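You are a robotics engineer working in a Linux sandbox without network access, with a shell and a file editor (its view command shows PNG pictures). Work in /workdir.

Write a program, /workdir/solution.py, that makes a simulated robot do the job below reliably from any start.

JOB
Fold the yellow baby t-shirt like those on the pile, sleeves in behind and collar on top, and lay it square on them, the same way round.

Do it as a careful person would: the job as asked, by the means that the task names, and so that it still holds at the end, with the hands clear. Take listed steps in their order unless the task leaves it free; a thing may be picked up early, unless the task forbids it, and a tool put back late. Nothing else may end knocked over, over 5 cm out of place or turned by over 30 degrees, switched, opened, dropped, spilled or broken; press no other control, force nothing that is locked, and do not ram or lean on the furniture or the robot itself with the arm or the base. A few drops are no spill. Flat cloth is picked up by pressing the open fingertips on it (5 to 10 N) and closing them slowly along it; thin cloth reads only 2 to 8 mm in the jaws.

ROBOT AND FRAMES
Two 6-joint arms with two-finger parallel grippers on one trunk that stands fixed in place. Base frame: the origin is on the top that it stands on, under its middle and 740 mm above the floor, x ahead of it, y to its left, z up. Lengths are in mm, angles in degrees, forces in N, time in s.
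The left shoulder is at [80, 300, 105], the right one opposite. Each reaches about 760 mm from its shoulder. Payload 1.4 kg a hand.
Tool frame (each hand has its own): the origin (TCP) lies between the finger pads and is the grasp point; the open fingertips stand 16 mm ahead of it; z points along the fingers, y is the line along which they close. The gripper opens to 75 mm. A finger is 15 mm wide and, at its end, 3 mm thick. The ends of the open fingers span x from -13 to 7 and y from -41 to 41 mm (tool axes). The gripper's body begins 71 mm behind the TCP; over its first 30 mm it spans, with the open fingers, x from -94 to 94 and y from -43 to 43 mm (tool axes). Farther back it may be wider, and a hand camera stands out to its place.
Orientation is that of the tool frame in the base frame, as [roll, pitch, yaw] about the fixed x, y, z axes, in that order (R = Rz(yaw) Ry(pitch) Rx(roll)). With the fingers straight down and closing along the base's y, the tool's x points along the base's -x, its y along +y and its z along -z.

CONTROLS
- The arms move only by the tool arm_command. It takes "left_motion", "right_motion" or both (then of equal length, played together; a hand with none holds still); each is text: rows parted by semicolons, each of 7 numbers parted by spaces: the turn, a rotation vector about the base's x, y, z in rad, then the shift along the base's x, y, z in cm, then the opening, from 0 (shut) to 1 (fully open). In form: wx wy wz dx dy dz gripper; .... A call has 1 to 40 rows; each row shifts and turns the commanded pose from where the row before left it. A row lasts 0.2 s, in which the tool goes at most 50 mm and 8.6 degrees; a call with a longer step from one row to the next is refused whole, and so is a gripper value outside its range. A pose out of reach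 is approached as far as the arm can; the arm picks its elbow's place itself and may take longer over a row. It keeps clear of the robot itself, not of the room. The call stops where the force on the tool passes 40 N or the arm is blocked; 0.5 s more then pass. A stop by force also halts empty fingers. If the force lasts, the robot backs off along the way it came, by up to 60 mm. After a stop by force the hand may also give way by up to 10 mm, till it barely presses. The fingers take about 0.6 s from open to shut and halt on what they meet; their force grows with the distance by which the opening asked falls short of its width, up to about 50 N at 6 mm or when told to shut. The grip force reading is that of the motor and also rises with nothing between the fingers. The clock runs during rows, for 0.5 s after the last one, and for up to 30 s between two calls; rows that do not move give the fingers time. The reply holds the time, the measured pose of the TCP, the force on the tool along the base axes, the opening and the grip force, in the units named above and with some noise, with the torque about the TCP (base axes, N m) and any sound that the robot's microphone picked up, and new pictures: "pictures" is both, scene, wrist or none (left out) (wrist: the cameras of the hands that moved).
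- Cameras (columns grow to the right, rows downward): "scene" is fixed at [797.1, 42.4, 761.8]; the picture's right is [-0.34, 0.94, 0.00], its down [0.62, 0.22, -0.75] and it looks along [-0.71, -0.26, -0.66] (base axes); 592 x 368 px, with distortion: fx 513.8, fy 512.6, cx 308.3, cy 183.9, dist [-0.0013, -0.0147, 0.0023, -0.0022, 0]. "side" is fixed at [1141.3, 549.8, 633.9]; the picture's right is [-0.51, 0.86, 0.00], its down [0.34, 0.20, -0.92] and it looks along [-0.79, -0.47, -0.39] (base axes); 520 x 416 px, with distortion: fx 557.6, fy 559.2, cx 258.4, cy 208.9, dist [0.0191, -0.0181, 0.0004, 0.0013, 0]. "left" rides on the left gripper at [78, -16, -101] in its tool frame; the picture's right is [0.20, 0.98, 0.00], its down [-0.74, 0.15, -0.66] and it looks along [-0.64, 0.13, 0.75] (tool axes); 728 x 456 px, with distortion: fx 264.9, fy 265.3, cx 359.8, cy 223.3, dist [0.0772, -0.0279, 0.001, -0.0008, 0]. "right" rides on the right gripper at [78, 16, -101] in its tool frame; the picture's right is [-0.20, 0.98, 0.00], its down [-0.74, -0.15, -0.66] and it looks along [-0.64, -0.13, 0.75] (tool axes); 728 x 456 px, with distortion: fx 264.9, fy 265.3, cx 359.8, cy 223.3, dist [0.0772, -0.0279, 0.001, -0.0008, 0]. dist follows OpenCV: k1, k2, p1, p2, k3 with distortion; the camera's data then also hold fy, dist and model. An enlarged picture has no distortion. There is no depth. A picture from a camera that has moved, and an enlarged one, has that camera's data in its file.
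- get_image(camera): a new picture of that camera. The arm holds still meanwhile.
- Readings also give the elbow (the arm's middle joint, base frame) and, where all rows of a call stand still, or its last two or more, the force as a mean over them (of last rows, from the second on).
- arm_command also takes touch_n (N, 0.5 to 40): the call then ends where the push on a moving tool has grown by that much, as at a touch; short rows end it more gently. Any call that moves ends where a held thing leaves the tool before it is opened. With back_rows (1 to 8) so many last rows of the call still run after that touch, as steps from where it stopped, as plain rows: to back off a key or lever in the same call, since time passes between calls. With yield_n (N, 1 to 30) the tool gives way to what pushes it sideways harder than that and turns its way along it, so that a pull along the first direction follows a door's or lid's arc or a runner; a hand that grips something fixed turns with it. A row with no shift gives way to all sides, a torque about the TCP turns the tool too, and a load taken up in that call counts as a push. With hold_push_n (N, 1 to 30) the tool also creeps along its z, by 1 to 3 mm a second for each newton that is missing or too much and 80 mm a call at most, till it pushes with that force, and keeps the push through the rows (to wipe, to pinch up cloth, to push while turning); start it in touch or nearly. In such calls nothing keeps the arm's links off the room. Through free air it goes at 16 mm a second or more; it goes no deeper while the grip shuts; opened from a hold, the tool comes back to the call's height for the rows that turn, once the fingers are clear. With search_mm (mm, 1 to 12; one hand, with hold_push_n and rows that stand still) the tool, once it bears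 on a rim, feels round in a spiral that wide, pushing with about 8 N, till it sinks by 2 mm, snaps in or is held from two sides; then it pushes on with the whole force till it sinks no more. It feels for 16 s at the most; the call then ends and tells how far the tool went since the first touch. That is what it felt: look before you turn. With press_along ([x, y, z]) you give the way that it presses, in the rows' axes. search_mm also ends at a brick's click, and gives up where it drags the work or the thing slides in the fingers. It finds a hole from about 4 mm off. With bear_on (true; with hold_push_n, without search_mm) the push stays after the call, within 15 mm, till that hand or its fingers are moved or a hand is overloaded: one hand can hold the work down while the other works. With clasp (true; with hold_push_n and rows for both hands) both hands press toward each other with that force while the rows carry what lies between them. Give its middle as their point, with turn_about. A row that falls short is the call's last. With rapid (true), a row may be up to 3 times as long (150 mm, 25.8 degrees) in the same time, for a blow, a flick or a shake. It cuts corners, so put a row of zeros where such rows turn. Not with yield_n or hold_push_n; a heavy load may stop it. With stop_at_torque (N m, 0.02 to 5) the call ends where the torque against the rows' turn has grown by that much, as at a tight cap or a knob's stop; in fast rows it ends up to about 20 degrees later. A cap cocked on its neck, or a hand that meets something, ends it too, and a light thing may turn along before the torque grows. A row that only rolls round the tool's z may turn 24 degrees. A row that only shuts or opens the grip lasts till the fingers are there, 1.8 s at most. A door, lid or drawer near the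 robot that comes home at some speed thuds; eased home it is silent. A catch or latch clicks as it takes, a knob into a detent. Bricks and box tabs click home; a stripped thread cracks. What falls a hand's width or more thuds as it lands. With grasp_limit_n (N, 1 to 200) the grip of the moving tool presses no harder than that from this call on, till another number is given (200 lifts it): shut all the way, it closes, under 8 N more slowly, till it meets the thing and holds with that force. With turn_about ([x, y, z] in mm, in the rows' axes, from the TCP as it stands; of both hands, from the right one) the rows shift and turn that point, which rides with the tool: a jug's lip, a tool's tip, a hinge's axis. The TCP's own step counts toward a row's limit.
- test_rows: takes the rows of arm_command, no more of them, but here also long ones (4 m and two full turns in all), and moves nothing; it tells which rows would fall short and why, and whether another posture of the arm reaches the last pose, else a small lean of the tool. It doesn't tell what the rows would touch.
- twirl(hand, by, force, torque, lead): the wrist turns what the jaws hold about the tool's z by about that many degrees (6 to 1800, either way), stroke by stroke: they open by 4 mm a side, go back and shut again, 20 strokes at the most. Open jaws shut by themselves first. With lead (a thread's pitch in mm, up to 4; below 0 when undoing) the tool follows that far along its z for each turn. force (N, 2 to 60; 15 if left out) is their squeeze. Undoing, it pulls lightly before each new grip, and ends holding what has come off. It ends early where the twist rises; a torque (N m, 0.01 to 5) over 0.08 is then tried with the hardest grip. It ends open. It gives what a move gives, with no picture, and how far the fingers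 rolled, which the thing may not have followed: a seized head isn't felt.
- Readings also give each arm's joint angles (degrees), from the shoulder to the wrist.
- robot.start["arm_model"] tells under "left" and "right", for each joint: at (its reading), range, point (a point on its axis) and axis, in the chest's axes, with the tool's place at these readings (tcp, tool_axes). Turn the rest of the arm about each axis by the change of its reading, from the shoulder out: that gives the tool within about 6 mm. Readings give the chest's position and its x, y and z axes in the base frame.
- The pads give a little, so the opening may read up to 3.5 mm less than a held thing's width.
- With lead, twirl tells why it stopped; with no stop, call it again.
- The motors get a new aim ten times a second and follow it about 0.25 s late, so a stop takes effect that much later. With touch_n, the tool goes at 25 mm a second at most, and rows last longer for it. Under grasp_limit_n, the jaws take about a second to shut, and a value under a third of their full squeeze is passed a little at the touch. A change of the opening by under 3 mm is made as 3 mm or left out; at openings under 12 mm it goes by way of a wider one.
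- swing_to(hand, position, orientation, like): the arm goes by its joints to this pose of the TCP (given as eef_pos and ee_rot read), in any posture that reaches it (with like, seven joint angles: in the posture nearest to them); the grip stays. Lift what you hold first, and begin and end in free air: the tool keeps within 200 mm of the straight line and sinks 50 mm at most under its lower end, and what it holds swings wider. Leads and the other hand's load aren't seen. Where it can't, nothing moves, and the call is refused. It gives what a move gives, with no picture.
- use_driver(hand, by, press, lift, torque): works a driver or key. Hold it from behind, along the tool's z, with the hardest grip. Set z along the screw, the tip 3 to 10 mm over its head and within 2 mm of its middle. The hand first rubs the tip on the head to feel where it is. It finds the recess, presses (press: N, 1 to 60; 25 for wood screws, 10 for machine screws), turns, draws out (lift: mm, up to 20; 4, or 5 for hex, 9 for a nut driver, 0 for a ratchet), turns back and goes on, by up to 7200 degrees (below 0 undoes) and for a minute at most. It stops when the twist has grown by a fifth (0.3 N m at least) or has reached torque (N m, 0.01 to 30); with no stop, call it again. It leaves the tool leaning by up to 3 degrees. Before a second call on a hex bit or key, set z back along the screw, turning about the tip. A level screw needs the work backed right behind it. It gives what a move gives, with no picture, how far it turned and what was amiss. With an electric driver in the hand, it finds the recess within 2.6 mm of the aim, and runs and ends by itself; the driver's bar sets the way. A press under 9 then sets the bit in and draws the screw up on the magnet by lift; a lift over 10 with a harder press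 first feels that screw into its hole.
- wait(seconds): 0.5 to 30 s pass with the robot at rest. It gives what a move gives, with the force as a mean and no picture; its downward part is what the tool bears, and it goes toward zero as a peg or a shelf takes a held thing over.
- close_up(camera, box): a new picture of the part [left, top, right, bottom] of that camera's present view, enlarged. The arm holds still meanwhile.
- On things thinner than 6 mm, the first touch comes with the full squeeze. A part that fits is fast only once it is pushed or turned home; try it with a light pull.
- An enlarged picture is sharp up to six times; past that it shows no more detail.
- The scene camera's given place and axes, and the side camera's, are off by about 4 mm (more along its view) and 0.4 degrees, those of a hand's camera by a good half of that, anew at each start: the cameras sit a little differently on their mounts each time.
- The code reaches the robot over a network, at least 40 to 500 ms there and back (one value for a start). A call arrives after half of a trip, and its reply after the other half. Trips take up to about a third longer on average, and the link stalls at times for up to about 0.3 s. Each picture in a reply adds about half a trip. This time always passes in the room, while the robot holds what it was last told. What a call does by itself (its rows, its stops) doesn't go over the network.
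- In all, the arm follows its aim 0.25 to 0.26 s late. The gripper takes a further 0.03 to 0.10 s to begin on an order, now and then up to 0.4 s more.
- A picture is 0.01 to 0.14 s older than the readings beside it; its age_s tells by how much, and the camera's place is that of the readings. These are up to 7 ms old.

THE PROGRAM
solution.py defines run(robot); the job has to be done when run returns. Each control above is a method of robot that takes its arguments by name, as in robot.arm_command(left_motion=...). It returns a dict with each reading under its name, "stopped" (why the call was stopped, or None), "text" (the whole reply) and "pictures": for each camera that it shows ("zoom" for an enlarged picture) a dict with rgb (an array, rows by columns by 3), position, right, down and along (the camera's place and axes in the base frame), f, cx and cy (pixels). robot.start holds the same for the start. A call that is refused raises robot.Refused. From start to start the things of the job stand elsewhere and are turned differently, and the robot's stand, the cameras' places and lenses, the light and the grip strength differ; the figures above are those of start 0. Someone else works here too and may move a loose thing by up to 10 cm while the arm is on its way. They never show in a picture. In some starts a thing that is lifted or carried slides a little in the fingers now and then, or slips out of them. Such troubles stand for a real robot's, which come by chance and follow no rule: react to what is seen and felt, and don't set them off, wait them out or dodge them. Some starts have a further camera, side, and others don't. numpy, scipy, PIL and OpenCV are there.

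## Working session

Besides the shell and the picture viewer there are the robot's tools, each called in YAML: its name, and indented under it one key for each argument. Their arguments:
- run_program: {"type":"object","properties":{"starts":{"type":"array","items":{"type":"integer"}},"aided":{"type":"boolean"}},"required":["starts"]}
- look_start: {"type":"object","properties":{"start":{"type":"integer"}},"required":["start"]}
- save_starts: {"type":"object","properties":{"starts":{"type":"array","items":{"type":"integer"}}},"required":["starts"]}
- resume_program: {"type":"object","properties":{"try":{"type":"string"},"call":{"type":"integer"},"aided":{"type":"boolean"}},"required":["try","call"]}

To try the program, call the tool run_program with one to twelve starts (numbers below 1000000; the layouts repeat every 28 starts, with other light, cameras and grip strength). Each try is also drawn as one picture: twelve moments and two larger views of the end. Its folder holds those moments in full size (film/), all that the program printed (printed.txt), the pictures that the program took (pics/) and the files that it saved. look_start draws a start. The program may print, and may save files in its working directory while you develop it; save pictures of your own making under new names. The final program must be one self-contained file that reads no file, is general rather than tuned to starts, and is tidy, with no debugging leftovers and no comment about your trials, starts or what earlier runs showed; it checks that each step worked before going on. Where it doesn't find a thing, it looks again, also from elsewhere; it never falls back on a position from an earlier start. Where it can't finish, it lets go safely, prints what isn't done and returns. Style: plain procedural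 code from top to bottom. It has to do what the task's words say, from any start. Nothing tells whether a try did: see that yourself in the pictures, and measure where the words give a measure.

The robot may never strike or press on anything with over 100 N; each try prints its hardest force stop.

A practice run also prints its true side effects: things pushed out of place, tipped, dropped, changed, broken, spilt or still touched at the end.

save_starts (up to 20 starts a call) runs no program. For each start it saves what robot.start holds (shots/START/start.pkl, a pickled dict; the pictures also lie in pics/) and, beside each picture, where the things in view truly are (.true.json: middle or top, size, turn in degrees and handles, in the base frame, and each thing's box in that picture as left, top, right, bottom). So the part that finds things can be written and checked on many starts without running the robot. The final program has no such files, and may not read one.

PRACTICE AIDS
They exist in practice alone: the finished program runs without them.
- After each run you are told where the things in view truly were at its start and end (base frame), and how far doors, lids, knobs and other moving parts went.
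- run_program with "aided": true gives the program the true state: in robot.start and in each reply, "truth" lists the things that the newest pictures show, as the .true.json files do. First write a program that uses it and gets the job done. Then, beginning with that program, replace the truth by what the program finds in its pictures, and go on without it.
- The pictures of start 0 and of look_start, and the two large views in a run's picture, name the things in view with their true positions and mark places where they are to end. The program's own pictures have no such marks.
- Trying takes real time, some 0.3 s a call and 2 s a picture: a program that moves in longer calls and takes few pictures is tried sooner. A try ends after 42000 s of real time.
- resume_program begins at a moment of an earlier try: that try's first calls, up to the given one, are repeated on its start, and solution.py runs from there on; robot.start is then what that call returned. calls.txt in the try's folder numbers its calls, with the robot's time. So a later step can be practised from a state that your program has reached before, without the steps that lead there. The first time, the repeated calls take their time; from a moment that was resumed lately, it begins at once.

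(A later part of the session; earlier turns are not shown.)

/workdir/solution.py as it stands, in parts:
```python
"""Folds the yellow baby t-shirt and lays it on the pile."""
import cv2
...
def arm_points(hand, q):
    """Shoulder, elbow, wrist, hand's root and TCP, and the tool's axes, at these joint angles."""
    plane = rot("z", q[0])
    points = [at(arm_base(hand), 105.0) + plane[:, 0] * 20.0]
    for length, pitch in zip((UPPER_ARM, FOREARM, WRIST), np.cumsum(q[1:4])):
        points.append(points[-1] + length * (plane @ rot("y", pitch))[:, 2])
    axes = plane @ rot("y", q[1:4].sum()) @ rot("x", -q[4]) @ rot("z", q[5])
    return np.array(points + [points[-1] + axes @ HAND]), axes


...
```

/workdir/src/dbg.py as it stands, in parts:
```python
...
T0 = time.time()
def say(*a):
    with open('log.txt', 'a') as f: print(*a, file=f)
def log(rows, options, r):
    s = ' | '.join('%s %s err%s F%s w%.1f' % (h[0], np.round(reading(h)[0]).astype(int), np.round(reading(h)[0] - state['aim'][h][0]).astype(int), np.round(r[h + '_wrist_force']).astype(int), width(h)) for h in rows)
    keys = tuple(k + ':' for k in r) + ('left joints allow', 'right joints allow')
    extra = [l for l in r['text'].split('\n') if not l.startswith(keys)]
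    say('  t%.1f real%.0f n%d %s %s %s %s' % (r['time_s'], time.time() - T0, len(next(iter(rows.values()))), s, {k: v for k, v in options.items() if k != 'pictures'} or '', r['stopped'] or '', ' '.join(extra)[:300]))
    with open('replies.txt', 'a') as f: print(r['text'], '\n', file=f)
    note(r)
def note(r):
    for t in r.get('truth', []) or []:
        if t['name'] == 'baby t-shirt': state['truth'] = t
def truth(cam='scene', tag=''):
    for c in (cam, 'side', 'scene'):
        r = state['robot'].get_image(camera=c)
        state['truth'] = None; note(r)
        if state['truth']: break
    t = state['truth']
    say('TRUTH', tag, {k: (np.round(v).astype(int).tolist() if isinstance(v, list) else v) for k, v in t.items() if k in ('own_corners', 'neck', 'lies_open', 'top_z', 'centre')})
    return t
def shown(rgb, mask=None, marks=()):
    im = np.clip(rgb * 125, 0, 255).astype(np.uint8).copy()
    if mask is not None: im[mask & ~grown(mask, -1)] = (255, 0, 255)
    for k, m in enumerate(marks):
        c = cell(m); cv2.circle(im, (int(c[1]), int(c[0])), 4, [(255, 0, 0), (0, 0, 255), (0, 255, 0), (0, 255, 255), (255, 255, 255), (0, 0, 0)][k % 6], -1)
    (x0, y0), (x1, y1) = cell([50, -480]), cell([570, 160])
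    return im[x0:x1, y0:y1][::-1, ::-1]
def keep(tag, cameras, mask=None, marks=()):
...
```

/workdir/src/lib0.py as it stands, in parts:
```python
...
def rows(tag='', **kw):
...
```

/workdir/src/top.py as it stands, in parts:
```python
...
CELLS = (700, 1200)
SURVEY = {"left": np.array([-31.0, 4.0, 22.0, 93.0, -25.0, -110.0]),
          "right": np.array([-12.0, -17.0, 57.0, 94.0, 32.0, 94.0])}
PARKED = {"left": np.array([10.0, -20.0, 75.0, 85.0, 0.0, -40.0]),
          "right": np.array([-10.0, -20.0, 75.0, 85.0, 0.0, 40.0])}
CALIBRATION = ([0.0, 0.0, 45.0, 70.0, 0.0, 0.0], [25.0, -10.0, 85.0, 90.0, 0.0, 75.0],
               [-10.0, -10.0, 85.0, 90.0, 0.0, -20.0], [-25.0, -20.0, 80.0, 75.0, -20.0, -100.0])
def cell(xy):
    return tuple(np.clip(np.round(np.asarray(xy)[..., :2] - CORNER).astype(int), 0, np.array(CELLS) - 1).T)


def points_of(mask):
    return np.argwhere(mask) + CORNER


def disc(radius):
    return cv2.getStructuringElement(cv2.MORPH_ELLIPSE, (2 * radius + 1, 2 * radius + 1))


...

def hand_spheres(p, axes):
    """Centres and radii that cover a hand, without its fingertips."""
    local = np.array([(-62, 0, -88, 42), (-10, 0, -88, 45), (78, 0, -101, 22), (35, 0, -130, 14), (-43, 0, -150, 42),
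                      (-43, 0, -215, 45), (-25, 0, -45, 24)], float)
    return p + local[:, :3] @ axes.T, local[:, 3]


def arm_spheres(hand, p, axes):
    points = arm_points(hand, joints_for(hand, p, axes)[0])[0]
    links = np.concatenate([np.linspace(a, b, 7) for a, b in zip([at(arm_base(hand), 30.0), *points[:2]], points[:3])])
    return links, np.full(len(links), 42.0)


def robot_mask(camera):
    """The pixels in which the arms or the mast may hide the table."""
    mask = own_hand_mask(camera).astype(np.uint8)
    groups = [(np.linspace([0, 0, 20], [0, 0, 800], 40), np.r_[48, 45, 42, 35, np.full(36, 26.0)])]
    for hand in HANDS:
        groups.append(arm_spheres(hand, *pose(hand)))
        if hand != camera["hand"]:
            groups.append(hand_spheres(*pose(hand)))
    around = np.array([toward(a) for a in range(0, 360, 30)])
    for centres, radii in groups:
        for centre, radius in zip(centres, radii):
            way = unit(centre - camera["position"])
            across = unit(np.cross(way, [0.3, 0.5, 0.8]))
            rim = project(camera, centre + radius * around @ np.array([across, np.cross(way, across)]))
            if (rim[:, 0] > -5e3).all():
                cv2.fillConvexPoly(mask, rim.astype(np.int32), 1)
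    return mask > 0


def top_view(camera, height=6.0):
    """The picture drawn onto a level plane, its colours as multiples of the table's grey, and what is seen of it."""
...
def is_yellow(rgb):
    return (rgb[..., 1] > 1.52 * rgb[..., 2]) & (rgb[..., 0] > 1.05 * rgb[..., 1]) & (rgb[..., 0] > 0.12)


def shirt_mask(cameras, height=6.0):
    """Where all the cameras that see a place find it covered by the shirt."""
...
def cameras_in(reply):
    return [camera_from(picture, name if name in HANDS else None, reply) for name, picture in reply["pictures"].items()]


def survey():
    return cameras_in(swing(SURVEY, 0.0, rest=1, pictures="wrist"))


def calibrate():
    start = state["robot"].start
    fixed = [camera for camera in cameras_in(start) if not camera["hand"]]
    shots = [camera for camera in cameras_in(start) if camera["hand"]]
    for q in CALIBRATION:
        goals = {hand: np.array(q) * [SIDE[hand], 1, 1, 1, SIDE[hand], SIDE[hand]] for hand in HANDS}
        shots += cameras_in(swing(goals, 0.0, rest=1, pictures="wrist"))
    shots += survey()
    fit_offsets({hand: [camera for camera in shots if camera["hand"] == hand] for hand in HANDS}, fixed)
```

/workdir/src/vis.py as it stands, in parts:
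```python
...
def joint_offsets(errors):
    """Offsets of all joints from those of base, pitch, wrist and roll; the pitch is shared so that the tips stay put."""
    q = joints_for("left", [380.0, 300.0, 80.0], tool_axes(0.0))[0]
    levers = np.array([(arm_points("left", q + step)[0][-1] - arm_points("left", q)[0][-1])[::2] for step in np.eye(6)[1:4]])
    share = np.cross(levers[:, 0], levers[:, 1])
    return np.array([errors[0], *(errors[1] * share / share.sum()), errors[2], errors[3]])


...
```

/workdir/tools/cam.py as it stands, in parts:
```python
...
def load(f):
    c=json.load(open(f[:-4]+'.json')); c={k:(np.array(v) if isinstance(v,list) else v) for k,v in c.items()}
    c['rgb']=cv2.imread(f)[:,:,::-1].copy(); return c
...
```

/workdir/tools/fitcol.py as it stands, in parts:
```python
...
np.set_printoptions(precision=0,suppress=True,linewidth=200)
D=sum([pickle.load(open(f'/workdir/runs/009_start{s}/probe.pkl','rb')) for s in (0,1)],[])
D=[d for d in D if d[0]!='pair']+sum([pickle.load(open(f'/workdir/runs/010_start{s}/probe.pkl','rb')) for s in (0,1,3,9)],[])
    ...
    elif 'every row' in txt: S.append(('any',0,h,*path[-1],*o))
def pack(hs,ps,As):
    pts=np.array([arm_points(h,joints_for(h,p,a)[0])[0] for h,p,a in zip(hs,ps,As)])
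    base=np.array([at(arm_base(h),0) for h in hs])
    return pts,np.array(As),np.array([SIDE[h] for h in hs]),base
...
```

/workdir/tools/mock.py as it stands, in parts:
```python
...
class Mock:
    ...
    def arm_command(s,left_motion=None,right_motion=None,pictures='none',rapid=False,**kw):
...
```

View /workdir/view/m1.png

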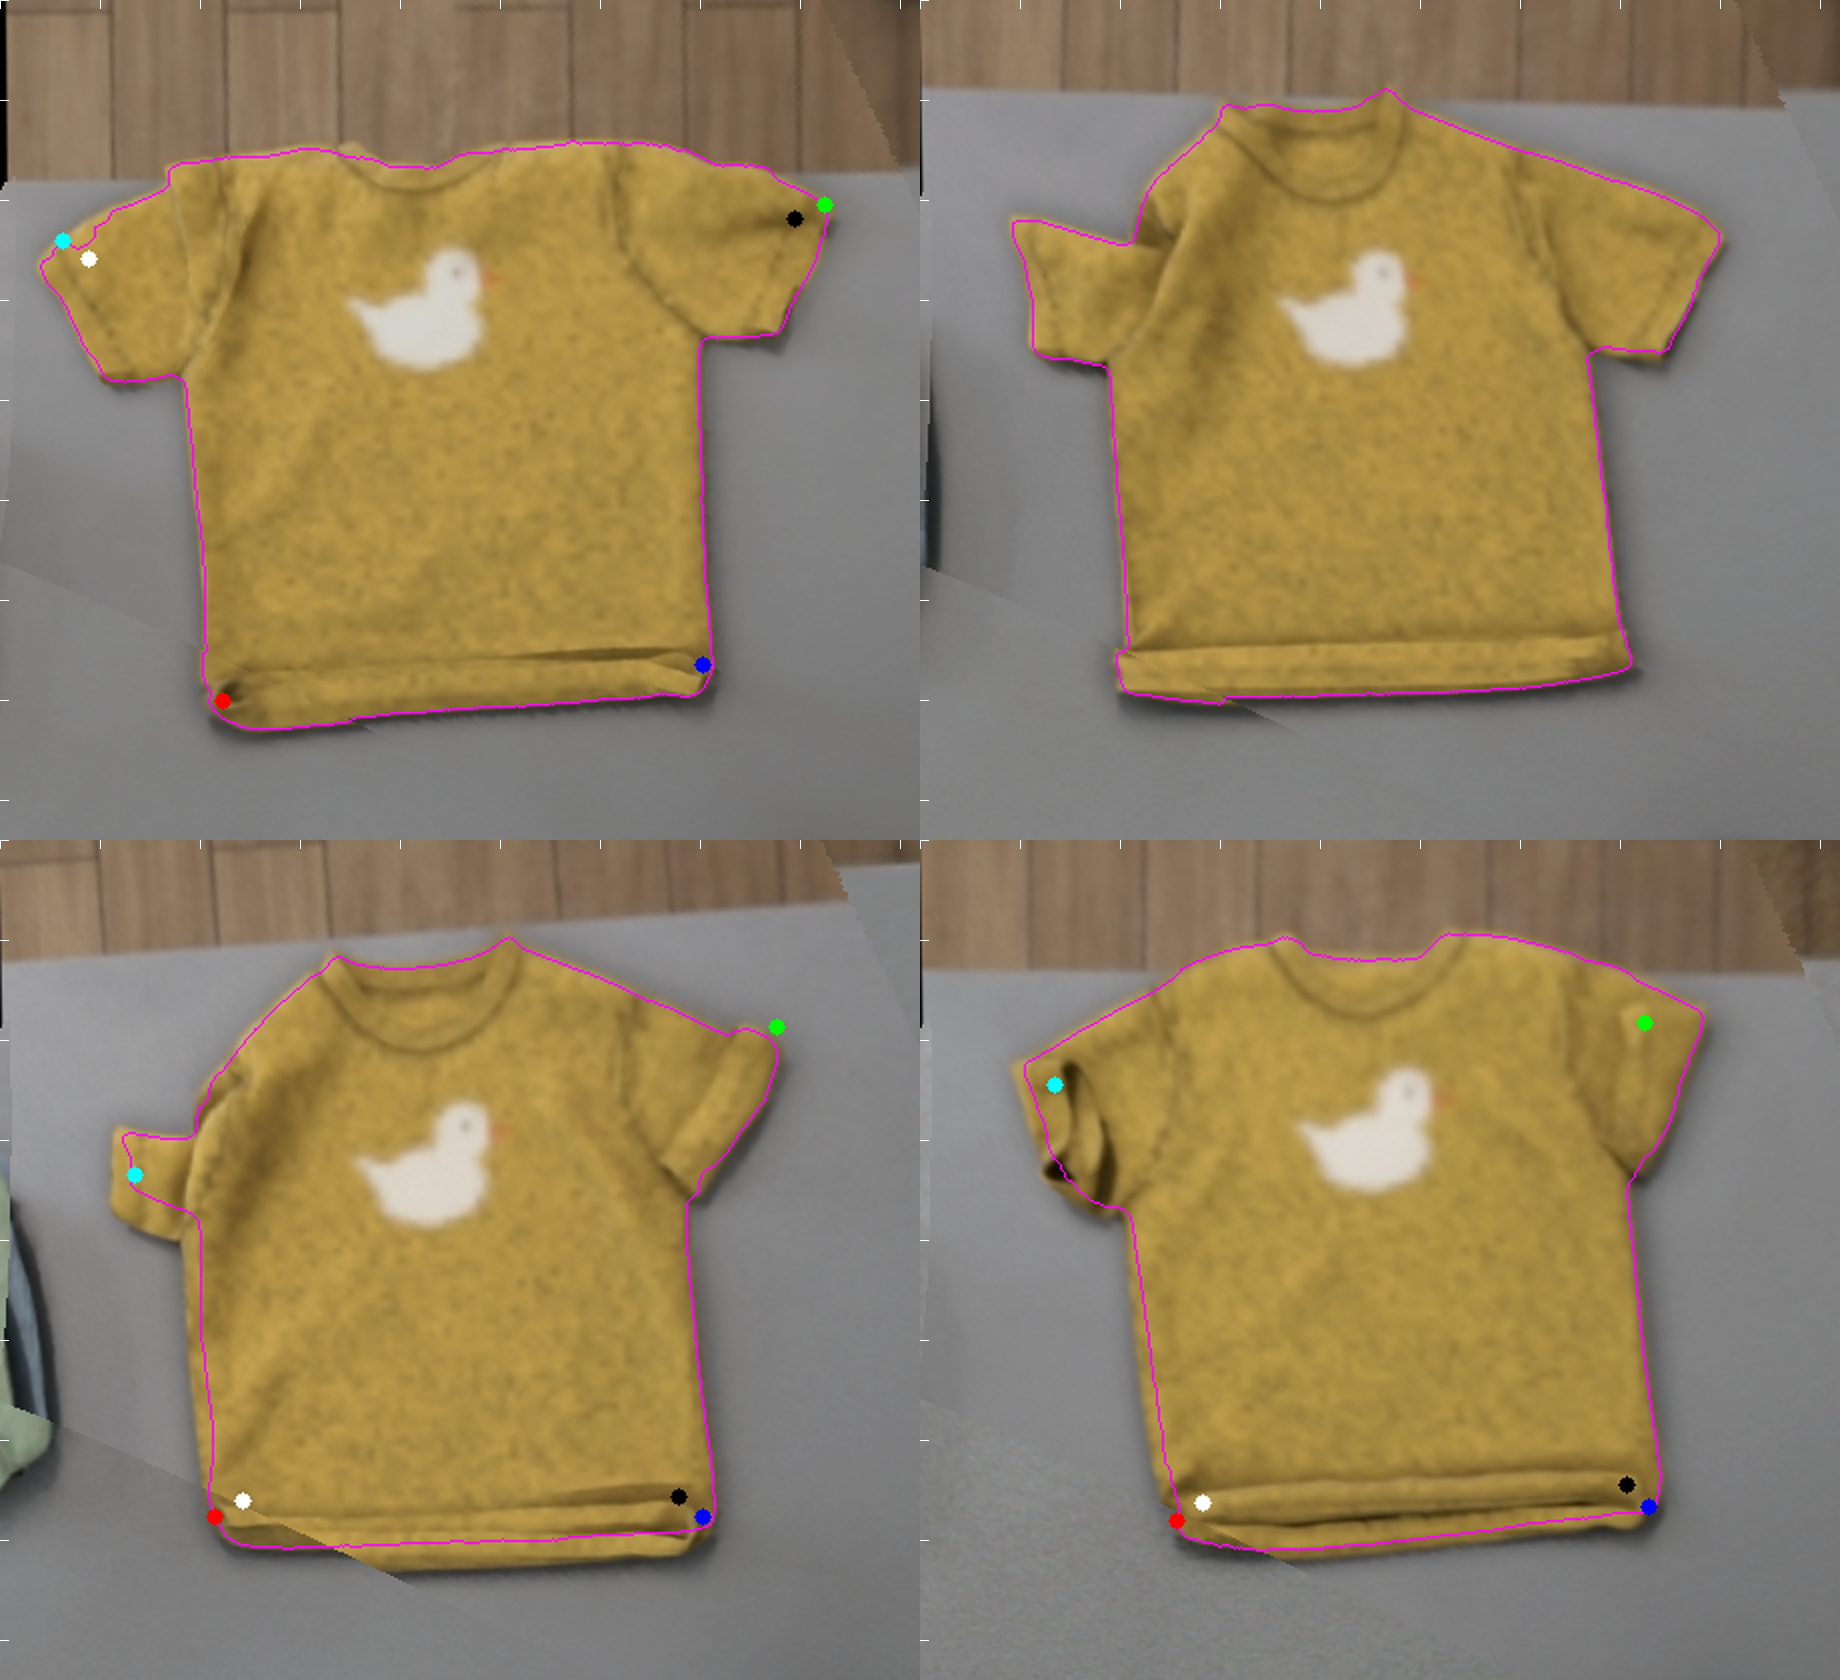

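```bash
cd /workdir; mkdir -p old; cp src/*.py old/
cat > src/kin.py <<'E'
"""Folds the yellow baby t-shirt and lays it on the pile."""
import cv2
import numpy as np
from scipy import ndimage
from scipy.optimize import minimize
from scipy.spatial import cKDTree
from scipy.spatial.transform import Rotation

HANDS = ("left", "right")
SIDE = {"left": 1.0, "right": -1.0}
OTHER = {"left": "right", "right": "left"}
UP = np.array([0.0, 0.0, 1.0])
state = {}


class Failed(Exception):
    """The job cannot be finished."""


# ---------------------------------------------------------------- geometry

def rot(axis, degrees):
    angle = np.radians(degrees)
    i = "xyz".index(axis)
    j, k = (i + 1) % 3, (i + 2) % 3
    matrix = np.zeros(np.shape(angle) + (3, 3))
    matrix[..., i, i] = 1.0
    matrix[..., j, j] = matrix[..., k, k] = np.cos(angle)
    matrix[..., k, j], matrix[..., j, k] = np.sin(angle), -np.sin(angle)
    return matrix


def length(v):
    return np.linalg.norm(v, axis=-1)


def unit(v):
    return np.asarray(v, float) / np.maximum(length(v), 1e-9)[..., None]


def heading(v):
    return np.degrees(np.arctan2(np.asarray(v)[..., 1], np.asarray(v)[..., 0]))


def toward(degrees):
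    return np.stack([np.cos(np.radians(degrees)), np.sin(np.radians(degrees))], -1)


def wrap(degrees):
    return (degrees + 180.0) % 360.0 - 180.0


def at(xy, z):
    return np.array([xy[0], xy[1], z], float)


def turn_between(a, b):
    return Rotation.from_matrix(b @ a.T).as_rotvec()


def frame_at(origin, degrees):
    """A level frame: its origin, and its two axes as rows."""
    return np.asarray(origin, float), toward(np.array([degrees, degrees + 90.0]))


def out_of(frame, points):
    return frame[0] + np.asarray(points, float) @ frame[1]


def into(frame, points):
    return (np.asarray(points, float) - frame[0]) @ frame[1].T


# ---------------------------------------------------------------- the arms

UPPER_ARM, FOREARM, WRIST, HAND = 264.0, 252.2, 73.3, np.array([42.5, 0.0, 167.2])
JOINT_LOW = np.array([-145.0, -85.0, 8.0, -72.0, -85.0, -115.0])
JOINT_HIGH = np.array([145.0, 115.0, 158.0, 99.5, 85.0, 115.0])
FINGERTIPS = np.array([-3.0, 0.0, 16.0])  # the middle between them, in the tool's frame
HAND_BALLS = np.array([(-14, 0, -11, 14), (-52, 38, -70, 12), (-52, -38, -70, 12), (-88, 36, -90, 20), (-88, -36, -90, 20),
                       (-4, 34, -62, 12), (-4, -34, -62, 12), (84, -20, -106, 14), (-45, 0, -95, 38), (-45, 0, -150, 38),
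                       (-47, 0, -195, 38), (-42, 0, -245, 50)], float)
MAST = np.linspace([0.0, 0.0, 20.0], [0.0, 0.0, 740.0], 19), np.r_[68.0, 52.0, np.full(17, 27.0)]


def arm_base(hand):
    return np.array([60.0, 300.0 * SIDE[hand]])


def bearing(hand, point):
    return heading(np.asarray(point)[..., :2] - arm_base(hand))


def tool_axes(yaw, tilt=(0.0, 0.0)):
    """Fingers down and turned by yaw, then tilted toward the level vector tilt by its length in degrees."""
    way = heading(tilt)
    return rot("z", way) @ rot("y", -length(tilt)) @ rot("z", yaw - way) @ np.diag([-1.0, 1.0, -1.0])


def joints_for(hand, p, axes):
    """Joint angles (between the links) of poses, and their least margins to the limits in degrees."""
    c = p - axes @ HAND - at(arm_base(hand), 105.0)
    azimuth = heading(c)
    local = rot("z", -azimuth) @ axes
    sideways = np.degrees(np.arcsin(np.clip(local[..., 1, 2], -1, 1)))
    pitch = np.degrees(np.arctan2(local[..., 0, 2], local[..., 2, 2])) % 360.0
    roll = heading((rot("x", sideways) @ rot("y", -pitch) @ local)[..., 0])
    r = length(c[..., :2]) - 20.0 - WRIST * np.sin(np.radians(pitch))
    z = c[..., 2] - WRIST * np.cos(np.radians(pitch))
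    span = np.hypot(r, z)
    bend = np.arccos(np.clip((span ** 2 - UPPER_ARM ** 2 - FOREARM ** 2) / (2 * UPPER_ARM * FOREARM), -1, 1))
    shoulder = np.degrees(np.arctan2(r, z) - np.arctan2(FOREARM * np.sin(bend), UPPER_ARM + FOREARM * np.cos(bend)))
    bend = np.degrees(bend)
    q = np.stack([azimuth, shoulder, bend, pitch - shoulder - bend, sideways, roll], -1)
    read = q - state["offsets"][hand]
    margin = np.minimum(read - JOINT_LOW, JOINT_HIGH - read).min(-1)
    return q, np.minimum(margin, (UPPER_ARM + FOREARM - span) / 2.0 - 4.0)


def arm_points(hand, q):
    """Shoulder, elbow, wrist, hand's root and TCP, and the tool's axes, at these joint angles."""
    plane, pitches = rot("z", q[..., 0]), np.cumsum(q[..., 1:4], -1)
    points = [at(arm_base(hand), 105.0) + plane[..., 0] * 20.0]
    for i, link in enumerate((UPPER_ARM, FOREARM, WRIST)):
        points.append(points[-1] + link * (plane @ rot("y", pitches[..., i]))[..., 2])
    axes = plane @ rot("y", pitches[..., 2]) @ rot("x", -q[..., 4]) @ rot("z", q[..., 5])
    return np.stack(points + [points[-1] + axes @ HAND], -2), axes


def arm_balls(hand, q):
    """Centres and radii of balls that cover an arm: 8 up to the elbow, 7 on the forearm, and then the hand's."""
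    points, axes = arm_points(hand, q)
    foot = np.broadcast_to(at(arm_base(hand), 15.0), points[..., 0, :].shape)
    chain = [foot, points[..., 0, :], points[..., 1, :], points[..., 2, :]]
    links = [np.linspace(a, b, count, endpoint=False, axis=-2) for a, b, count in zip(chain, chain[1:], (2, 6, 6))]
    own = points[..., 4:, :] + (HAND_BALLS[:, :3] * [1.0, SIDE[hand], 1.0]) @ np.swapaxes(axes, -1, -2)
    radii = np.r_[45.0, 48.0, 60.0, np.full(11, 45.0), 52.0, HAND_BALLS[:, 3]]
    return np.concatenate(links + [points[..., 2:3, :], own], -2), radii


def gap(a, b):
    return (length(a[0][..., :, None, :] - b[0][..., None, :, :]) - a[1][:, None] - b[1]).min((-1, -2))


def room_for(hand, p, axes):
    """How freely the arm holds these poses: the least of its joints' margins and its gaps to itself and the mast."""
    q, margin = joints_for(hand, p, axes)
    centres, radii = arm_balls(hand, q)
    own = gap((centres[..., 15:, :], radii[15:]), (centres[..., :7, :], radii[:7]))
    mast = gap((centres[..., 8:, :], radii[8:]), MAST)
    return np.minimum(margin, np.minimum(own, mast) / 2.0 - 5.0)


def tcp_for(tips, axes, opening=0.0):
    """The TCP that puts the fingertips' middle over these points, and the lowest tip at their height."""
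    p = tips - axes @ FINGERTIPS
    p[..., 2] += 10.0 * np.abs(axes[..., 2, 0]) + (opening / 2.0 + 2.0) * np.abs(axes[..., 2, 1])
    return p
E
cat > /tmp/a.py <<'E'
exec(open('/workdir/tools/fitcol.py').read().split("def pack")[0].replace("D=sum([pickle.load(open(f'/workdir/runs/009","state['offsets']={h:np.zeros(6) for h in HANDS}\nD=sum([pickle.load(open(f'/workdir/runs/009"))
b=[];o=[]
for k,on,h,p,a,op,oa in S:
    q=joints_for(h,p,a)[0]; assert np.abs(arm_points(h,q)[0][-1]-p).max()<1 
    c,r=arm_balls(h,q)
    if k=='body': b.append(min(gap((c[15:],r[15:]),(c[:7],r[:7])),gap((c[8:],r[8:]),MAST)))
    if k=='other': o.append(gap((c,r),arm_balls(OTHER[h],joints_for(OTHER[h],op,oa)[0])))
print(np.percentile(b,[0,5,25,50,75,95,99,100]),np.percentile(o,[0,5,25,50,75,95,99,100]))
E
python3 /tmp/a.py
```

```text
[-67. -43. -15.  -9.  -1.  10.  28.  35.] [-46. -27. -14.  -3.   9.  28.  50.  59.]
```

```bash
cd /workdir; python3 - <<'E'
s=open('src/kin.py').read()
s=s.replace("""(-45, 0, -95, 38), (-45, 0, -150, 38),
                       (-47, 0, -195, 38), (-42, 0, -245, 50)], float)""","""(-45, 0, -95, 36), (-45, 0, -150, 37),
                       (-47, 0, -195, 37)], float)""").replace("(-88, 36, -90, 20), (-88, -36, -90, 20)","(-88, 42, -100, 14), (-90, -36, -78, 14)")
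s=s.replace("8 up to the elbow, 7 on the forearm, and then the hand's","8 up to the elbow, 8 from there to the wrist, then the hand's")
s=s.replace("""    radii = np.r_[45.0, 48.0, 60.0, np.full(11, 45.0), 52.0, HAND_BALLS[:, 3]]
    return np.concatenate(links + [points[..., 2:3, :], own], -2), radii""","""    motor = points[..., 3, :] - 66.0 * (rot("z", q[..., 0]) @ rot("y", q[..., 1:4].sum(-1)))[..., 0]
    radii = np.r_[45.0, 48.0, 60.0, np.full(11, 44.0), 52.0, 37.0, HAND_BALLS[:, 3]]
    return np.concatenate(links + [points[..., 2:3, :], motor[..., None, :], own], -2), radii""").replace("centres[..., 15:, :], radii[15:]","centres[..., 16:, :], radii[16:]")
open('src/kin.py','w').write(s)
E
sed -i 's/15:/16:/g' /tmp/a.py; python3 /tmp/a.py
```

```text
[-62. -44. -15.  -8.  -1.  10.  28.  35.] [-40. -22. -10.  -5.  -0.   6.   9.  16.]
```

```bash
cd /workdir; cat > src/mot.py <<'E'


# ---------------------------------------------------------------- moving

PARKED = {"left": np.array([10.0, -20.0, 75.0, 85.0, 0.0, -40.0]),
          "right": np.array([-10.0, -20.0, 75.0, 85.0, 0.0, 40.0])}
JAW = 75.0
APART = 14.0  # the least gap between the two arms


def shifted(hand, p, axes, sign):
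    """The true pose for a motor reading (sign 1), or the reading for a true pose (sign -1)."""
    q = joints_for(hand, p, axes)[0]
    (before, turned), (after, now) = arm_points(hand, q), arm_points(hand, q + sign * state["offsets"][hand])
    return p + after[-1] - before[-1], now @ turned.T @ axes


def reading(hand, reply=None):
    reply = reply or state["last"]
    return (np.array(reply[hand + "_eef_pos"], float),
            Rotation.from_euler("xyz", reply[hand + "_ee_rot"], degrees=True).as_matrix())


def pose(hand):
    return shifted(hand, *reading(hand), 1)


def joints(hand):
    return joints_for(hand, *pose(hand))[0]


def width(hand):
    return state["last"][hand + "_width"]


def begin(robot):
    state.clear()
    state.update(robot=robot, last=robot.start, offsets={hand: np.zeros(6) for hand in HANDS})
    state["opening"] = {hand: JAW if width(hand) > 20 else 0.0 for hand in HANDS}


def send(rows, **options):
    """Plays each hand's rows of (turn, shift, opening); tells whether all of them ran."""
    text = {hand + "_motion": "; ".join(" ".join("%.4f" % v for v in [*turn, *(shift / 10.0), opening / JAW])
                                        for turn, shift, opening in steps) for hand, steps in rows.items()}
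    reply = state["last"] = state["robot"].arm_command(**text, **options)
    whole = not reply["stopped"] and "out of reach" not in reply["text"]
    for hand, steps in rows.items():
        state["opening"][hand] = steps[-1][2] if whole or width(hand) > 12.0 else 0.0
    log(rows, options, reply)
    return whole


def move(paths, speed=48.0, rest=0, pictures="none", **options):
    """Takes each hand through its (position, axes, opening); both reach their n-th one together."""
    turn_step = 0.0029 * max(speed, 50.0)
    now = {hand: reading(hand) for hand in paths}
    rows = {hand: [] for hand in paths}
    for goals in zip(*paths.values()):
        legs = {}
        for hand, (p, axes, opening) in zip(paths, goals):
            p, axes = shifted(hand, p, axes, -1)
            legs[hand] = turn_between(now[hand][1], axes), p - now[hand][0], opening
            now[hand] = p, axes
        count = max(max(length(turn) / turn_step, length(shift) / speed) for turn, shift, _ in legs.values())
        count = max(1, int(np.ceil(count)))
        for hand, (turn, shift, opening) in legs.items():
            rows[hand] += [(turn / count, shift / count, opening)] * count
    for steps in rows.values():
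        steps += [(np.zeros(3), np.zeros(3), steps[-1][2])] * rest
    total = len(next(iter(rows.values())))
    if speed > 50.0:
        options["rapid"] = True
    return all(send({hand: steps[first:first + 40] for hand, steps in rows.items()},
                    pictures=pictures if first + 40 >= total else "none", **options) for first in range(0, total, 40))


def sweep(stations):
    """The joint angles of both arms in small steps through these stations."""
    steps = {hand: [] for hand in HANDS}
    for start, end in zip(stations, stations[1:]):
        longest = 0.0
        for hand in HANDS:
            points, axes = arm_points(hand, np.linspace(start[hand], end[hand], 9))
            turns = Rotation.from_matrix(axes[1:] @ np.swapaxes(axes[:-1], 1, 2)).magnitude()
            longest = max(longest, 8 * length(np.diff(points[:, -1], axis=0)).max() / 85.0, 8 * turns.max() / 0.24)
        for hand in HANDS:
            steps[hand] += list(np.linspace(start[hand], end[hand], int(longest) + 2)[1:])
    return {hand: np.array(q) for hand, q in steps.items()}


def swing_path(goals):
    """A way for both arms to these joint angles (a hand with none stays) that keeps them clear of each other."""
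    start = {hand: joints(hand) for hand in HANDS}
    end = {**start, **goals}
    detours = [[], *([{**start, hand: end[hand]}] for hand in HANDS), *([{**start, hand: PARKED[hand]},
               {**end, hand: PARKED[hand]}] for hand in HANDS), [PARKED]]
    found = []
    for detour in detours:
        steps = sweep([start, *detour, end])
        apart = gap(*(arm_balls(hand, steps[hand]) for hand in HANDS))
        found.append((min(apart.min() - min(apart[-1], APART + 6.0), 0.0), -len(apart), steps))
    steps = max(found, key=lambda way: way[:2])[2]
    return {hand: [(points[-1], axes) for points, axes in zip(*arm_points(hand, steps[hand]))] for hand in HANDS}


def swing(goals, opening=0.0, **options):
    """Moves the arms through free air to these joint angles, and sets the opening at the end."""
    for attempt in range(3):
        paths = {hand: [(*step, opening if i >= len(path) - 3 else state["opening"][hand]) for i, step in enumerate(path)]
                 for hand, path in swing_path(goals).items()}
        if move(paths, speed=100.0, **options):
            return
        for hand in HANDS:
            p, axes = pose(hand)
            move({hand: [(p + 30.0 * (UP + at(toward(bearing(hand, p) + 60.0 * SIDE[hand]), 0.0)), axes, JAW / 2)]})
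    raise Failed("the arms do not get to where they are sent")
E
python3 - <<'E'
s=open('/workdir/src/vis.py').read()
s=s.replace('''joints_for("left", [380.0, 300.0, 80.0], tool_axes(0.0))''','''joints_for("left", np.array([380.0, 300.0, 80.0]), tool_axes(0.0))''')
open('/workdir/src/vis.py','w').write(s)
s=open('/workdir/src/top.py').read()
i=s.index('def hand_spheres'); j=s.index('def robot_mask')
s=s[:i]+s[j:]
i=s.index('PARKED ='); j=s.index('CALIBRATION =')
s=s[:i]+s[j:]
s=s.replace('''    for hand in HANDS:
        groups.append(arm_spheres(hand, *pose(hand)))
        if hand != camera["hand"]:
            groups.append(hand_spheres(*pose(hand)))
''','''    for hand in HANDS:
        centres, radii = arm_balls(hand, joints(hand))
        count = 14 if hand == camera["hand"] else None
        groups.append((centres[:count], np.clip(radii[:count], 26.0, 44.0)))
''')
s=s.replace('''    return cameras_in(swing(SURVEY, 0.0, rest=1, pictures="wrist"))''','''    return views_from(SURVEY)''')
s=s.replace('''def survey():''','''def views_from(goals):
    swing(goals, rest=1, pictures="wrist")
    return cameras_in(state["last"])


def survey():''')
s=s.replace('''cameras_in(swing(goals, 0.0, rest=1, pictures="wrist"))''','views_from(goals)')
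open('/workdir/src/top.py','w').write(s)
s=open('/workdir/src/dbg.py').read()
s=s.replace("'%s %s err%s F%s w%.1f' % (h[0], np.round(reading(h)[0]).astype(int), np.round(reading(h)[0] - state['aim'][h][0]).astype(int), np.round","'%s %s F%s w%.1f' % (h[0], np.round(pose(h)[0] + pose(h)[1] @ FINGERTIPS).astype(int), np.round")
s=s.replace("keys = tuple(k + ':' for k in r)","keys = tuple(k + ':' for k in r if 'reach' not in k and 'sound' not in k)")
open('/workdir/src/dbg.py','w').write(s)
E
cat > src/act.py <<'E'


# ---------------------------------------------------------------- pinching and carrying

HOVER = 55.0  # the fingertips wait this high over a spot


def task(spot, inward, way, opening=45.0, slack=30.0, floor=0.0, thick=10.0):
    """One hand's part in an action: pinch at spot, closing along inward, and then carry along way.

    The stops of way are (x, y, z) of the fingertips, the hand's turn since the pinch and its wished tilt (x, y).
    """
    return dict(spot=np.asarray(spot, float), inward=unit(inward), way=np.array(way, float), opening=opening,
                slack=slack, floor=floor, thick=thick)


def stop(xy, z, turn=0.0, tilt=(0.0, 0.0)):
    return [xy[0], xy[1], z, turn, *tilt]


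def routes_for(hand, job):
    """The ways in which this arm can do its part, cheapest first: (cost, TCP positions, axes)."""
    closing, way = heading(job["inward"]), job["way"]
    leans, extras = np.arange(-20.0, 37.0, 8.0), np.arange(-25.0, 100.0, 5.0)
    ways = bearing(hand, way)
    routes = []
    for yaw in closing + np.arange(-180.0, 180.0, 15.0):
        off = abs(wrap(2 * (yaw + 90.0 - closing)) / 2)
        if off > job["slack"] or abs(wrap(yaw - bearing(hand, job["spot"]))) > 135.0:
            continue
        down = tool_axes(yaw, leans[:, None] * toward(yaw))
        starts = [tcp_for(at(job["spot"], job["floor"] + z), down) for z in (HOVER, 0.0)]
        room = np.minimum(*(room_for(hand, p, down) for p in starts))
        if room.max() < 1.5:
            continue
        wished = wrap(yaw - bearing(hand, job["spot"])) + bearing(hand, job["spot"]) + way[:, 3] - ways
        roll = np.clip(wished, -102.0, 102.0)
        axes = tool_axes((ways + roll)[:, None], way[:, None, 4:] + extras[:, None] * toward(ways)[:, None])
        places = tcp_for(way[:, None, :3], axes)
        free = room_for(hand, places, axes)
        if free.max(1).min() < 2.0:
            continue
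        for liked in (0.0, 15.0, 30.0):
            cramped = np.abs(extras - liked) + 6.0 * np.maximum(0.0, 7.0 - free) + 1e3 * (free < 2.0)
            chosen = np.arange(len(way)), cramped.argmin(1)
            carrying = 0.2 * liked + 0.1 * cramped[chosen].mean() + 0.3 * np.abs(wished - roll).max()
            for i in np.flatnonzero(room >= 1.5):
                cost = 0.5 * off + 0.3 * abs(leans[i]) + 2.0 * max(0.0, 7.0 - room[i]) + carrying
                routes.append((cost, np.array([starts[0][i], starts[1][i], *places[chosen]]),
                               np.array([down[i], down[i], *axes[chosen]])))
    return sorted(routes, key=lambda route: route[0])


def plan(jobs):
    """(cost, jobs, routes) of the cheapest routes that keep the arms apart, or None."""
    routes = {hand: routes_for(hand, job)[:80] for hand, job in jobs.items()}
    if not all(routes.values()):
        return None
    if len(jobs) == 1:
        (hand, found), = routes.items()
        return found[0][0], jobs, {hand: found[0][1:]}
    balls = {hand: [arm_balls(hand, joints_for(hand, p, axes)[0]) for _, p, axes in routes[hand]] for hand in HANDS}
    costs = np.add.outer(*([route[0] for route in routes[hand]] for hand in HANDS))
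    for pair in np.transpose(np.unravel_index(np.argsort(costs, axis=None), costs.shape))[:2500]:
        (left, radii), (right, _) = (balls[hand][i] for hand, i in zip(HANDS, pair))
        if all(gap((left[part, 8:], radii[8:]), (right[part], radii)).min() > APART and
               gap((left[part, :8], radii[:8]), (right[part, 8:], radii[8:])).min() > APART
               for part in (slice(1, 2), slice(-1, None), slice(None))):
            return costs[tuple(pair)], jobs, {hand: routes[hand][i][1:] for hand, i in zip(HANDS, pair)}
    return None


def best_plan(choices):
    plans = [found for found in map(plan, choices) if found]
    return min(plans, key=lambda found: found[0]) if plans else None


def local_shift(camera, mask, spot, height):
    """How far from its place in mask this camera sees the shirt's outline near spot, and the share that still differs."""
    rgb, seen = top_view(camera, height)
    (x, y), reach, search = np.clip(cell(spot), 76, np.array(CELLS) - 77), 55, 20
    window = slice(x - reach, x + reach + 1), slice(y - reach, y + reach + 1)
    weight = (seen[window] & (disc(reach) > 0)).astype(np.float32)
    around = mask[x - reach - search:x + reach + search + 1, y - reach - search:y + reach + search + 1].astype(np.float32)
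    yellow = is_yellow(rgb[window]).astype(np.float32)
    differ = cv2.matchTemplate(around, weight * (1 - 2 * yellow), cv2.TM_CCORR) + (weight * yellow).sum()
    shifts = search - np.stack(np.indices(differ.shape), -1)
    best = np.unravel_index(np.argmin(differ + 12.0 * length(shifts)), differ.shape)
    return shifts[best].astype(float), differ[best] / max(weight.sum(), 1.0)


def approach(jobs, routes):
    """Brings the open fingers over their spots; the other arm waits aside."""
    goals = dict(PARKED)
    for hand, (places, axes) in routes.items():
        lifts = places[0] + np.arange(0.0, 61.0, 10.0)[:, None] * UP
        q, margin = joints_for(hand, lifts, axes[0])
        goals[hand] = q[max(0, np.count_nonzero(margin > 1.5) - 1)]
    swing(goals, max(job["opening"] for job in jobs.values()))
    move({hand: [(places[0], axes[0], jobs[hand]["opening"])] for hand, (places, axes) in routes.items()},
         rest=1, pictures="wrist")
    return {camera["hand"]: camera for camera in cameras_in(state["last"])}


def pinch(jobs, routes, shifts):
    """Presses the open fingertips on the cloth and closes them along it; tells whether each hand has got some."""
    move({hand: [(places[1] + shifts[hand] + (jobs[hand]["thick"] + 2.0) * UP, axes[1], jobs[hand]["opening"])]
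          for hand, (places, axes) in routes.items()}, speed=30.0)
    rows = {}
    for hand, job in jobs.items():
        along = at(job["inward"], 0.0)
        rows[hand] = [(np.zeros(3), 0.5 * along * side, job["opening"]) for side in (-1, 1, -1, 1)]
        rows[hand] += [(np.zeros(3), 1.5 * along, share * job["opening"]) for share in (0.75, 0.5, 0.25, 0.0, 0.0)]
    if not send(rows, hold_push_n=state.get("push", 7.0)):
        move({hand: [(pose(hand)[0] + dz * UP, pose(hand)[1], 0.0) for dz in (0.5, 1.0, 1.5)] for hand in jobs})
    return all(width(hand) > 1.0 for hand in jobs)


def release_steps(p, axes, opening=24.0):
    """Opens the fingers and draws them back out of the cloth."""
    low = opening / 2.0 * abs(axes[2, 1]) * UP
    back = unit(UP - axes[:, 2])
    return [(p + low + rise * back, axes, opening) for rise in (1.0, 3.0, 25.0, 60.0)]


def let_go(hands):
    move({hand: release_steps(*pose(hand), 40.0) for hand in hands})


def act(planned, mask=None):
    """Does a planned action: looks closely, pinches, carries and lets go. Tells whether all of it went through."""
    _, jobs, routes = planned
    cameras = approach(jobs, routes)
    shifts = {hand: np.zeros(3) for hand in jobs}
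    for hand, job in jobs.items():
        if mask is not None:
            shift, misfit = local_shift(cameras[hand], mask, job["spot"], job["floor"] + 0.6 * job["thick"])
            say("close look", hand, job["spot"], shift, round(float(misfit), 2))
            shifts[hand] = at(shift, 0.0)
    if not pinch(jobs, routes, shifts):
        let_go(jobs)
        return False
    paths = {}
    for hand, (places, axes) in routes.items():
        shift = shifts[hand] * jobs[hand].get("follow", 1.0)
        paths[hand] = [(p + shift, a, 0.0) for p, a in zip(places[2:], axes[2:])]
        if not state.get("peek"):
            paths[hand] += release_steps(*paths[hand][-1][:2])
    if state.get("peek"):
        for part in (slice(0, len(places) // 2), slice(len(places) // 2, None)):
            move({hand: path[part] for hand, path in paths.items()})
            truth("side", "peek")
        paths = {hand: release_steps(*path[-1][:2]) for hand, path in paths.items()}
    if move(paths):
        return True
    let_go(jobs)
    return False
E
```

```text
(no output)
```

```bash
cd /workdir; grep -n "KEPT 4" -B2 runs/008_start6/log.txt | cut -c1-200; sed -n 7p runs/008_start6/log.txt; sed -n 30,38p runs/008_start6/calls.txt; python3 - <<'E'
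import json,glob
for t in json.load(open(glob.glob('/workdir/shots/6/pics/*scene.true.json')[0]))['things']: print(t)
s=open('/workdir/src/dbg.py').read()
s=s.replace("""        if t['name'] == 'baby t-shirt': state['truth'] = t
""","""        if t['name'] == 'baby t-shirt': state['truth'] = t
        if t['name'].startswith('folded') and t['centre'][2] > 20: state['true pile'] = t
""").replace("cell([50, -480]), cell([570, 160])","cell([50, -420]), cell([570, 340])")
open('/workdir/src/dbg.py','w').write(s)
E
cat > src/e7.py <<'E'

def body_frame(mask, guess=0.0):
    pts = points_of(mask)[::7]; best = None
    for a in guess + np.arange(-25, 25.1, 0.5):
        f = frame_at((0, 0), a); q = into(f, pts); u0 = np.percentile(q[:, 0], 1)
        band = q[(q[:, 0] > u0 + 35) & (q[:, 0] < u0 + 140), 1]; lo, hi = np.percentile(band, [1, 99])
        if best is None or hi - lo < best[0]: best = hi - lo, frame_at(out_of(f, (u0 - 2, (lo + hi) / 2)), a)
    return best[1]
def edge(mask, frame, u, side):
    q = into(frame, points_of(mask)); return side * (side * q[np.abs(q[:, 0] - u) < 5, 1]).max()
def ends(mask, frame, v):
    q = into(frame, points_of(mask)); u = q[np.abs(q[:, 1] - v) < 5, 0]; return u.min(), u.max()
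def over(a, b, height, end, tilt):
    a, b = np.array(a), np.array(b); w = unit(a - b)
    return [stop(a + (b - a) * (1 - np.cos(np.pi * t)) / 2, height * np.sin(np.pi * t) + end * t, 0, w * tilt * t) for t in (0.2, 0.4, 0.6, 0.8, 1.0)]
def do(tag, choices, cams, mask):
    p = best_plan(choices)
    keep(tag, cams, mask, [j['spot'] for j in (p[1] if p else choices[0]).values()] + [j['way'][-1, :2] for j in (p[1] if p else choices[0]).values()])
    if p is None: raise Failed('no plan ' + tag)
    say(tag, 'cost', p[0]); say(tag, 'ok', act(p, mask))
def edge_task(point, inward, way, depth=18.0, opening=36.0, **kw):
    return task(point + unit(inward) * (depth - opening / 2), inward, way, opening, **kw)
def hem_spread(x0, yc):
    cams = survey(); mask = shirt_mask(cams); f = body_frame(mask, 180.0); jobs = {}
    for h in HANDS:
        v = edge(mask, f, 25, -SIDE[h]) + SIDE[h] * 14; p = out_of(f, (ends(mask, f, v)[0], v)); y = yc + SIDE[h] * 114
        way = [stop(p, 80), stop((p[0], (p[1] + y) / 2), 170), stop(((p[0] + x0 + 330) / 2, y), 260), stop((x0 + 330, y), 340), stop((x0 + 330, y), 345), stop((x0 + 310, y), 290),
               stop((x0 + 250, y), 220), stop((x0 + 180, y), 150), stop((x0 + 110, y), 80, 0, (10, 0)), stop((x0 + 50, y), 30, 0, (15, 0)), stop((x0 + 12, y), 8, 0, (20, 0))]
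        jobs[h] = dict(edge_task(p, f[1][0], way, 14.0, 30.0), follow=0.0)
    do('hem', [jobs], cams, mask)
def side_fold(side, f, half=76.0):
    cams = survey(); mask = shirt_mask(cams); f = f or body_frame(mask); q = into(f, points_of(mask))
    tip = q[q[:, 1] * side > (q[:, 1] * side).max() - 25].mean(0)
    parts = []
    for u in (22.0, tip[0]):
        v = edge(mask, f, u, side); depth = 18.0
        land = side * (2 * half - (abs(v) - depth) + 2); d = abs(v) - depth - half
        way = over(out_of(f, (u, v - side * (depth - 3))), out_of(f, (u, land)), 14 + 0.55 * d, 18.0, 25.0)
        parts.append(edge_task(out_of(f, (u, v)), -side * f[1][1], way, depth))
    do('side', [dict(zip(HANDS, parts)), dict(zip(HANDS, parts[::-1]))], cams, mask)
    return f
def half_fold(f):
    cams = survey(); mask = shirt_mask(cams); jobs = {}
    top = into(f, points_of(mask))[:, 0].max()
    for h in HANDS:
        v = edge(mask, f, 20, SIDE[h]) - SIDE[h] * 22; u = ends(mask, f, v)[0]; depth = 22.0
        land = 2 * (top - 172) - (u + depth) - 12
        way = over(out_of(f, (u + depth, v)), out_of(f, (land, v)), 0.36 * (land - u - depth), 30.0, 25.0)
        jobs[h] = edge_task(out_of(f, (u, v)), f[1][0], way, depth, 44.0, thick=22.0)
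    do('half', [jobs], cams, mask)
def transfer(f):
    cams = survey(); mask = shirt_mask(cams, 20.0); q = into(f, points_of(mask)); v = (q[:, 1].min() + q[:, 1].max()) / 2; u = ends(mask, f, v)[0]
    t = state['true pile']; P = frame_at(t['centre'][:2], t['yaw'] - 90); turn = wrap(t['yaw'] - 90 - heading(f[1][0])); p = out_of(f, (u, v))
    S = lambda a, z: stop(out_of(P, (a, 0)), z, turn)
    way = [stop(out_of(f, (u + 30, v)), 60), stop(out_of(f, (u + 80, v)), 150), stop(out_of(f, (u + 120, v)), 230), stop((out_of(f, (u + 120, v)) + out_of(P, (-100, 0))) / 2, 235, turn / 2),
           S(-100, 230), S(-95, 195), S(-55, 165), S(0, 125), S(45, 85), S(72, 55)]
    job = dict(edge_task(p, f[1][0], way, 35.0, 60.0, thick=30.0), follow=0.0)
    do('transfer', [{h: job} for h in HANDS], cams, mask)
def run(robot):
    begin(robot); note(robot.start)
    state['offsets'] = {'left': np.array(OFF[0]), 'right': np.array(OFF[1])}
    try:
        hem_spread(150.0, -100.0)
        state['peek'] = True
        f = side_fold(1, None); side_fold(-1, f); half_fold(f); transfer(f)
    except Failed as e: print(e)
    cams = survey(); keep('end', cams, shirt_mask(cams)); truth('side')
    print('real', int(time.time() - T0))
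E
```

```text
42-  t79.3 real2253 n3 l [196  45  99] err[ 5 -8  1] F[ 0  0 -1] w45.0 | r [ 207 -290  105] err[ 9 -5  1] F[-1  1 -2] w44.5   
43-  t83.0 real2271 n15 l [295  32 508] err[3 0 3] F[-1  0 -5] w0.0 | r [ 336 -240  422] err[ 5 -7  0] F[-1  1 -3] w0.0 {'rapid': True}  
44:KEPT 4 pair area 55849 {'top_z': 32.0, 'own_corners': [[384, -15, 10], [374, -267, 12], [208, -335, 15], [196, 47, 1]], 'lies_open': 0.65, 'neck': [252, -151, 6]}
{'left': array([-0.3, -1.1,  1.3, -1.4,  2.2,  0.2]), 'right': array([ 0.9, -1.4,  1.6, -1.7, -0.8, -5. ])} 3.8000000000006935
30 67.7 s arm_command
31 70.2 s arm_command
32 72.6 s arm_command
33 74.1 s arm_command
34 74.2 s get_image
35 77.6 s arm_command
36 79.3 s arm_command
37 83.0 s arm_command
38 88.1 s arm_command
{'name': 'baby t-shirt', 'centre': [324.0, -192.0, 28.0], 'corners': [[323.0, -92.0, 2.0], [213.0, -240.0, 2.0], [358.0, -270.0, 29.0], [381.0, -101.0, 24.0]], 'top_z': 88.0, 'own_corners': [[347.0, -171.0, 1.0], [314.0, -150.0, 1.0], [268.0, -218.0, 1.0], [384.0, -113.0, 24.0]], 'lies_open': 0.25, 'neck': [387.0, -243.0, 8.0], 'box': [260, 126, 328, 190]}
{'name': 'folded baby t-shirt', 'centre': [275.0, 166.0, 30.0], 'size': [163.0, 178.0, 20.0], 'yaw': 95.0, 'tilt': 0, 'foot_top_z': [20.0, 40.0], 'box': [247, 253, 317, 310]}
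{'name': 'folded baby t-shirt', 'centre': [279.0, 164.0, 10.0], 'size': [163.0, 178.0, 20.0], 'yaw': 92.0, 'tilt': 0, 'foot_top_z': [-2.0, 22.0], 'box': [244, 269, 312, 311]}
```

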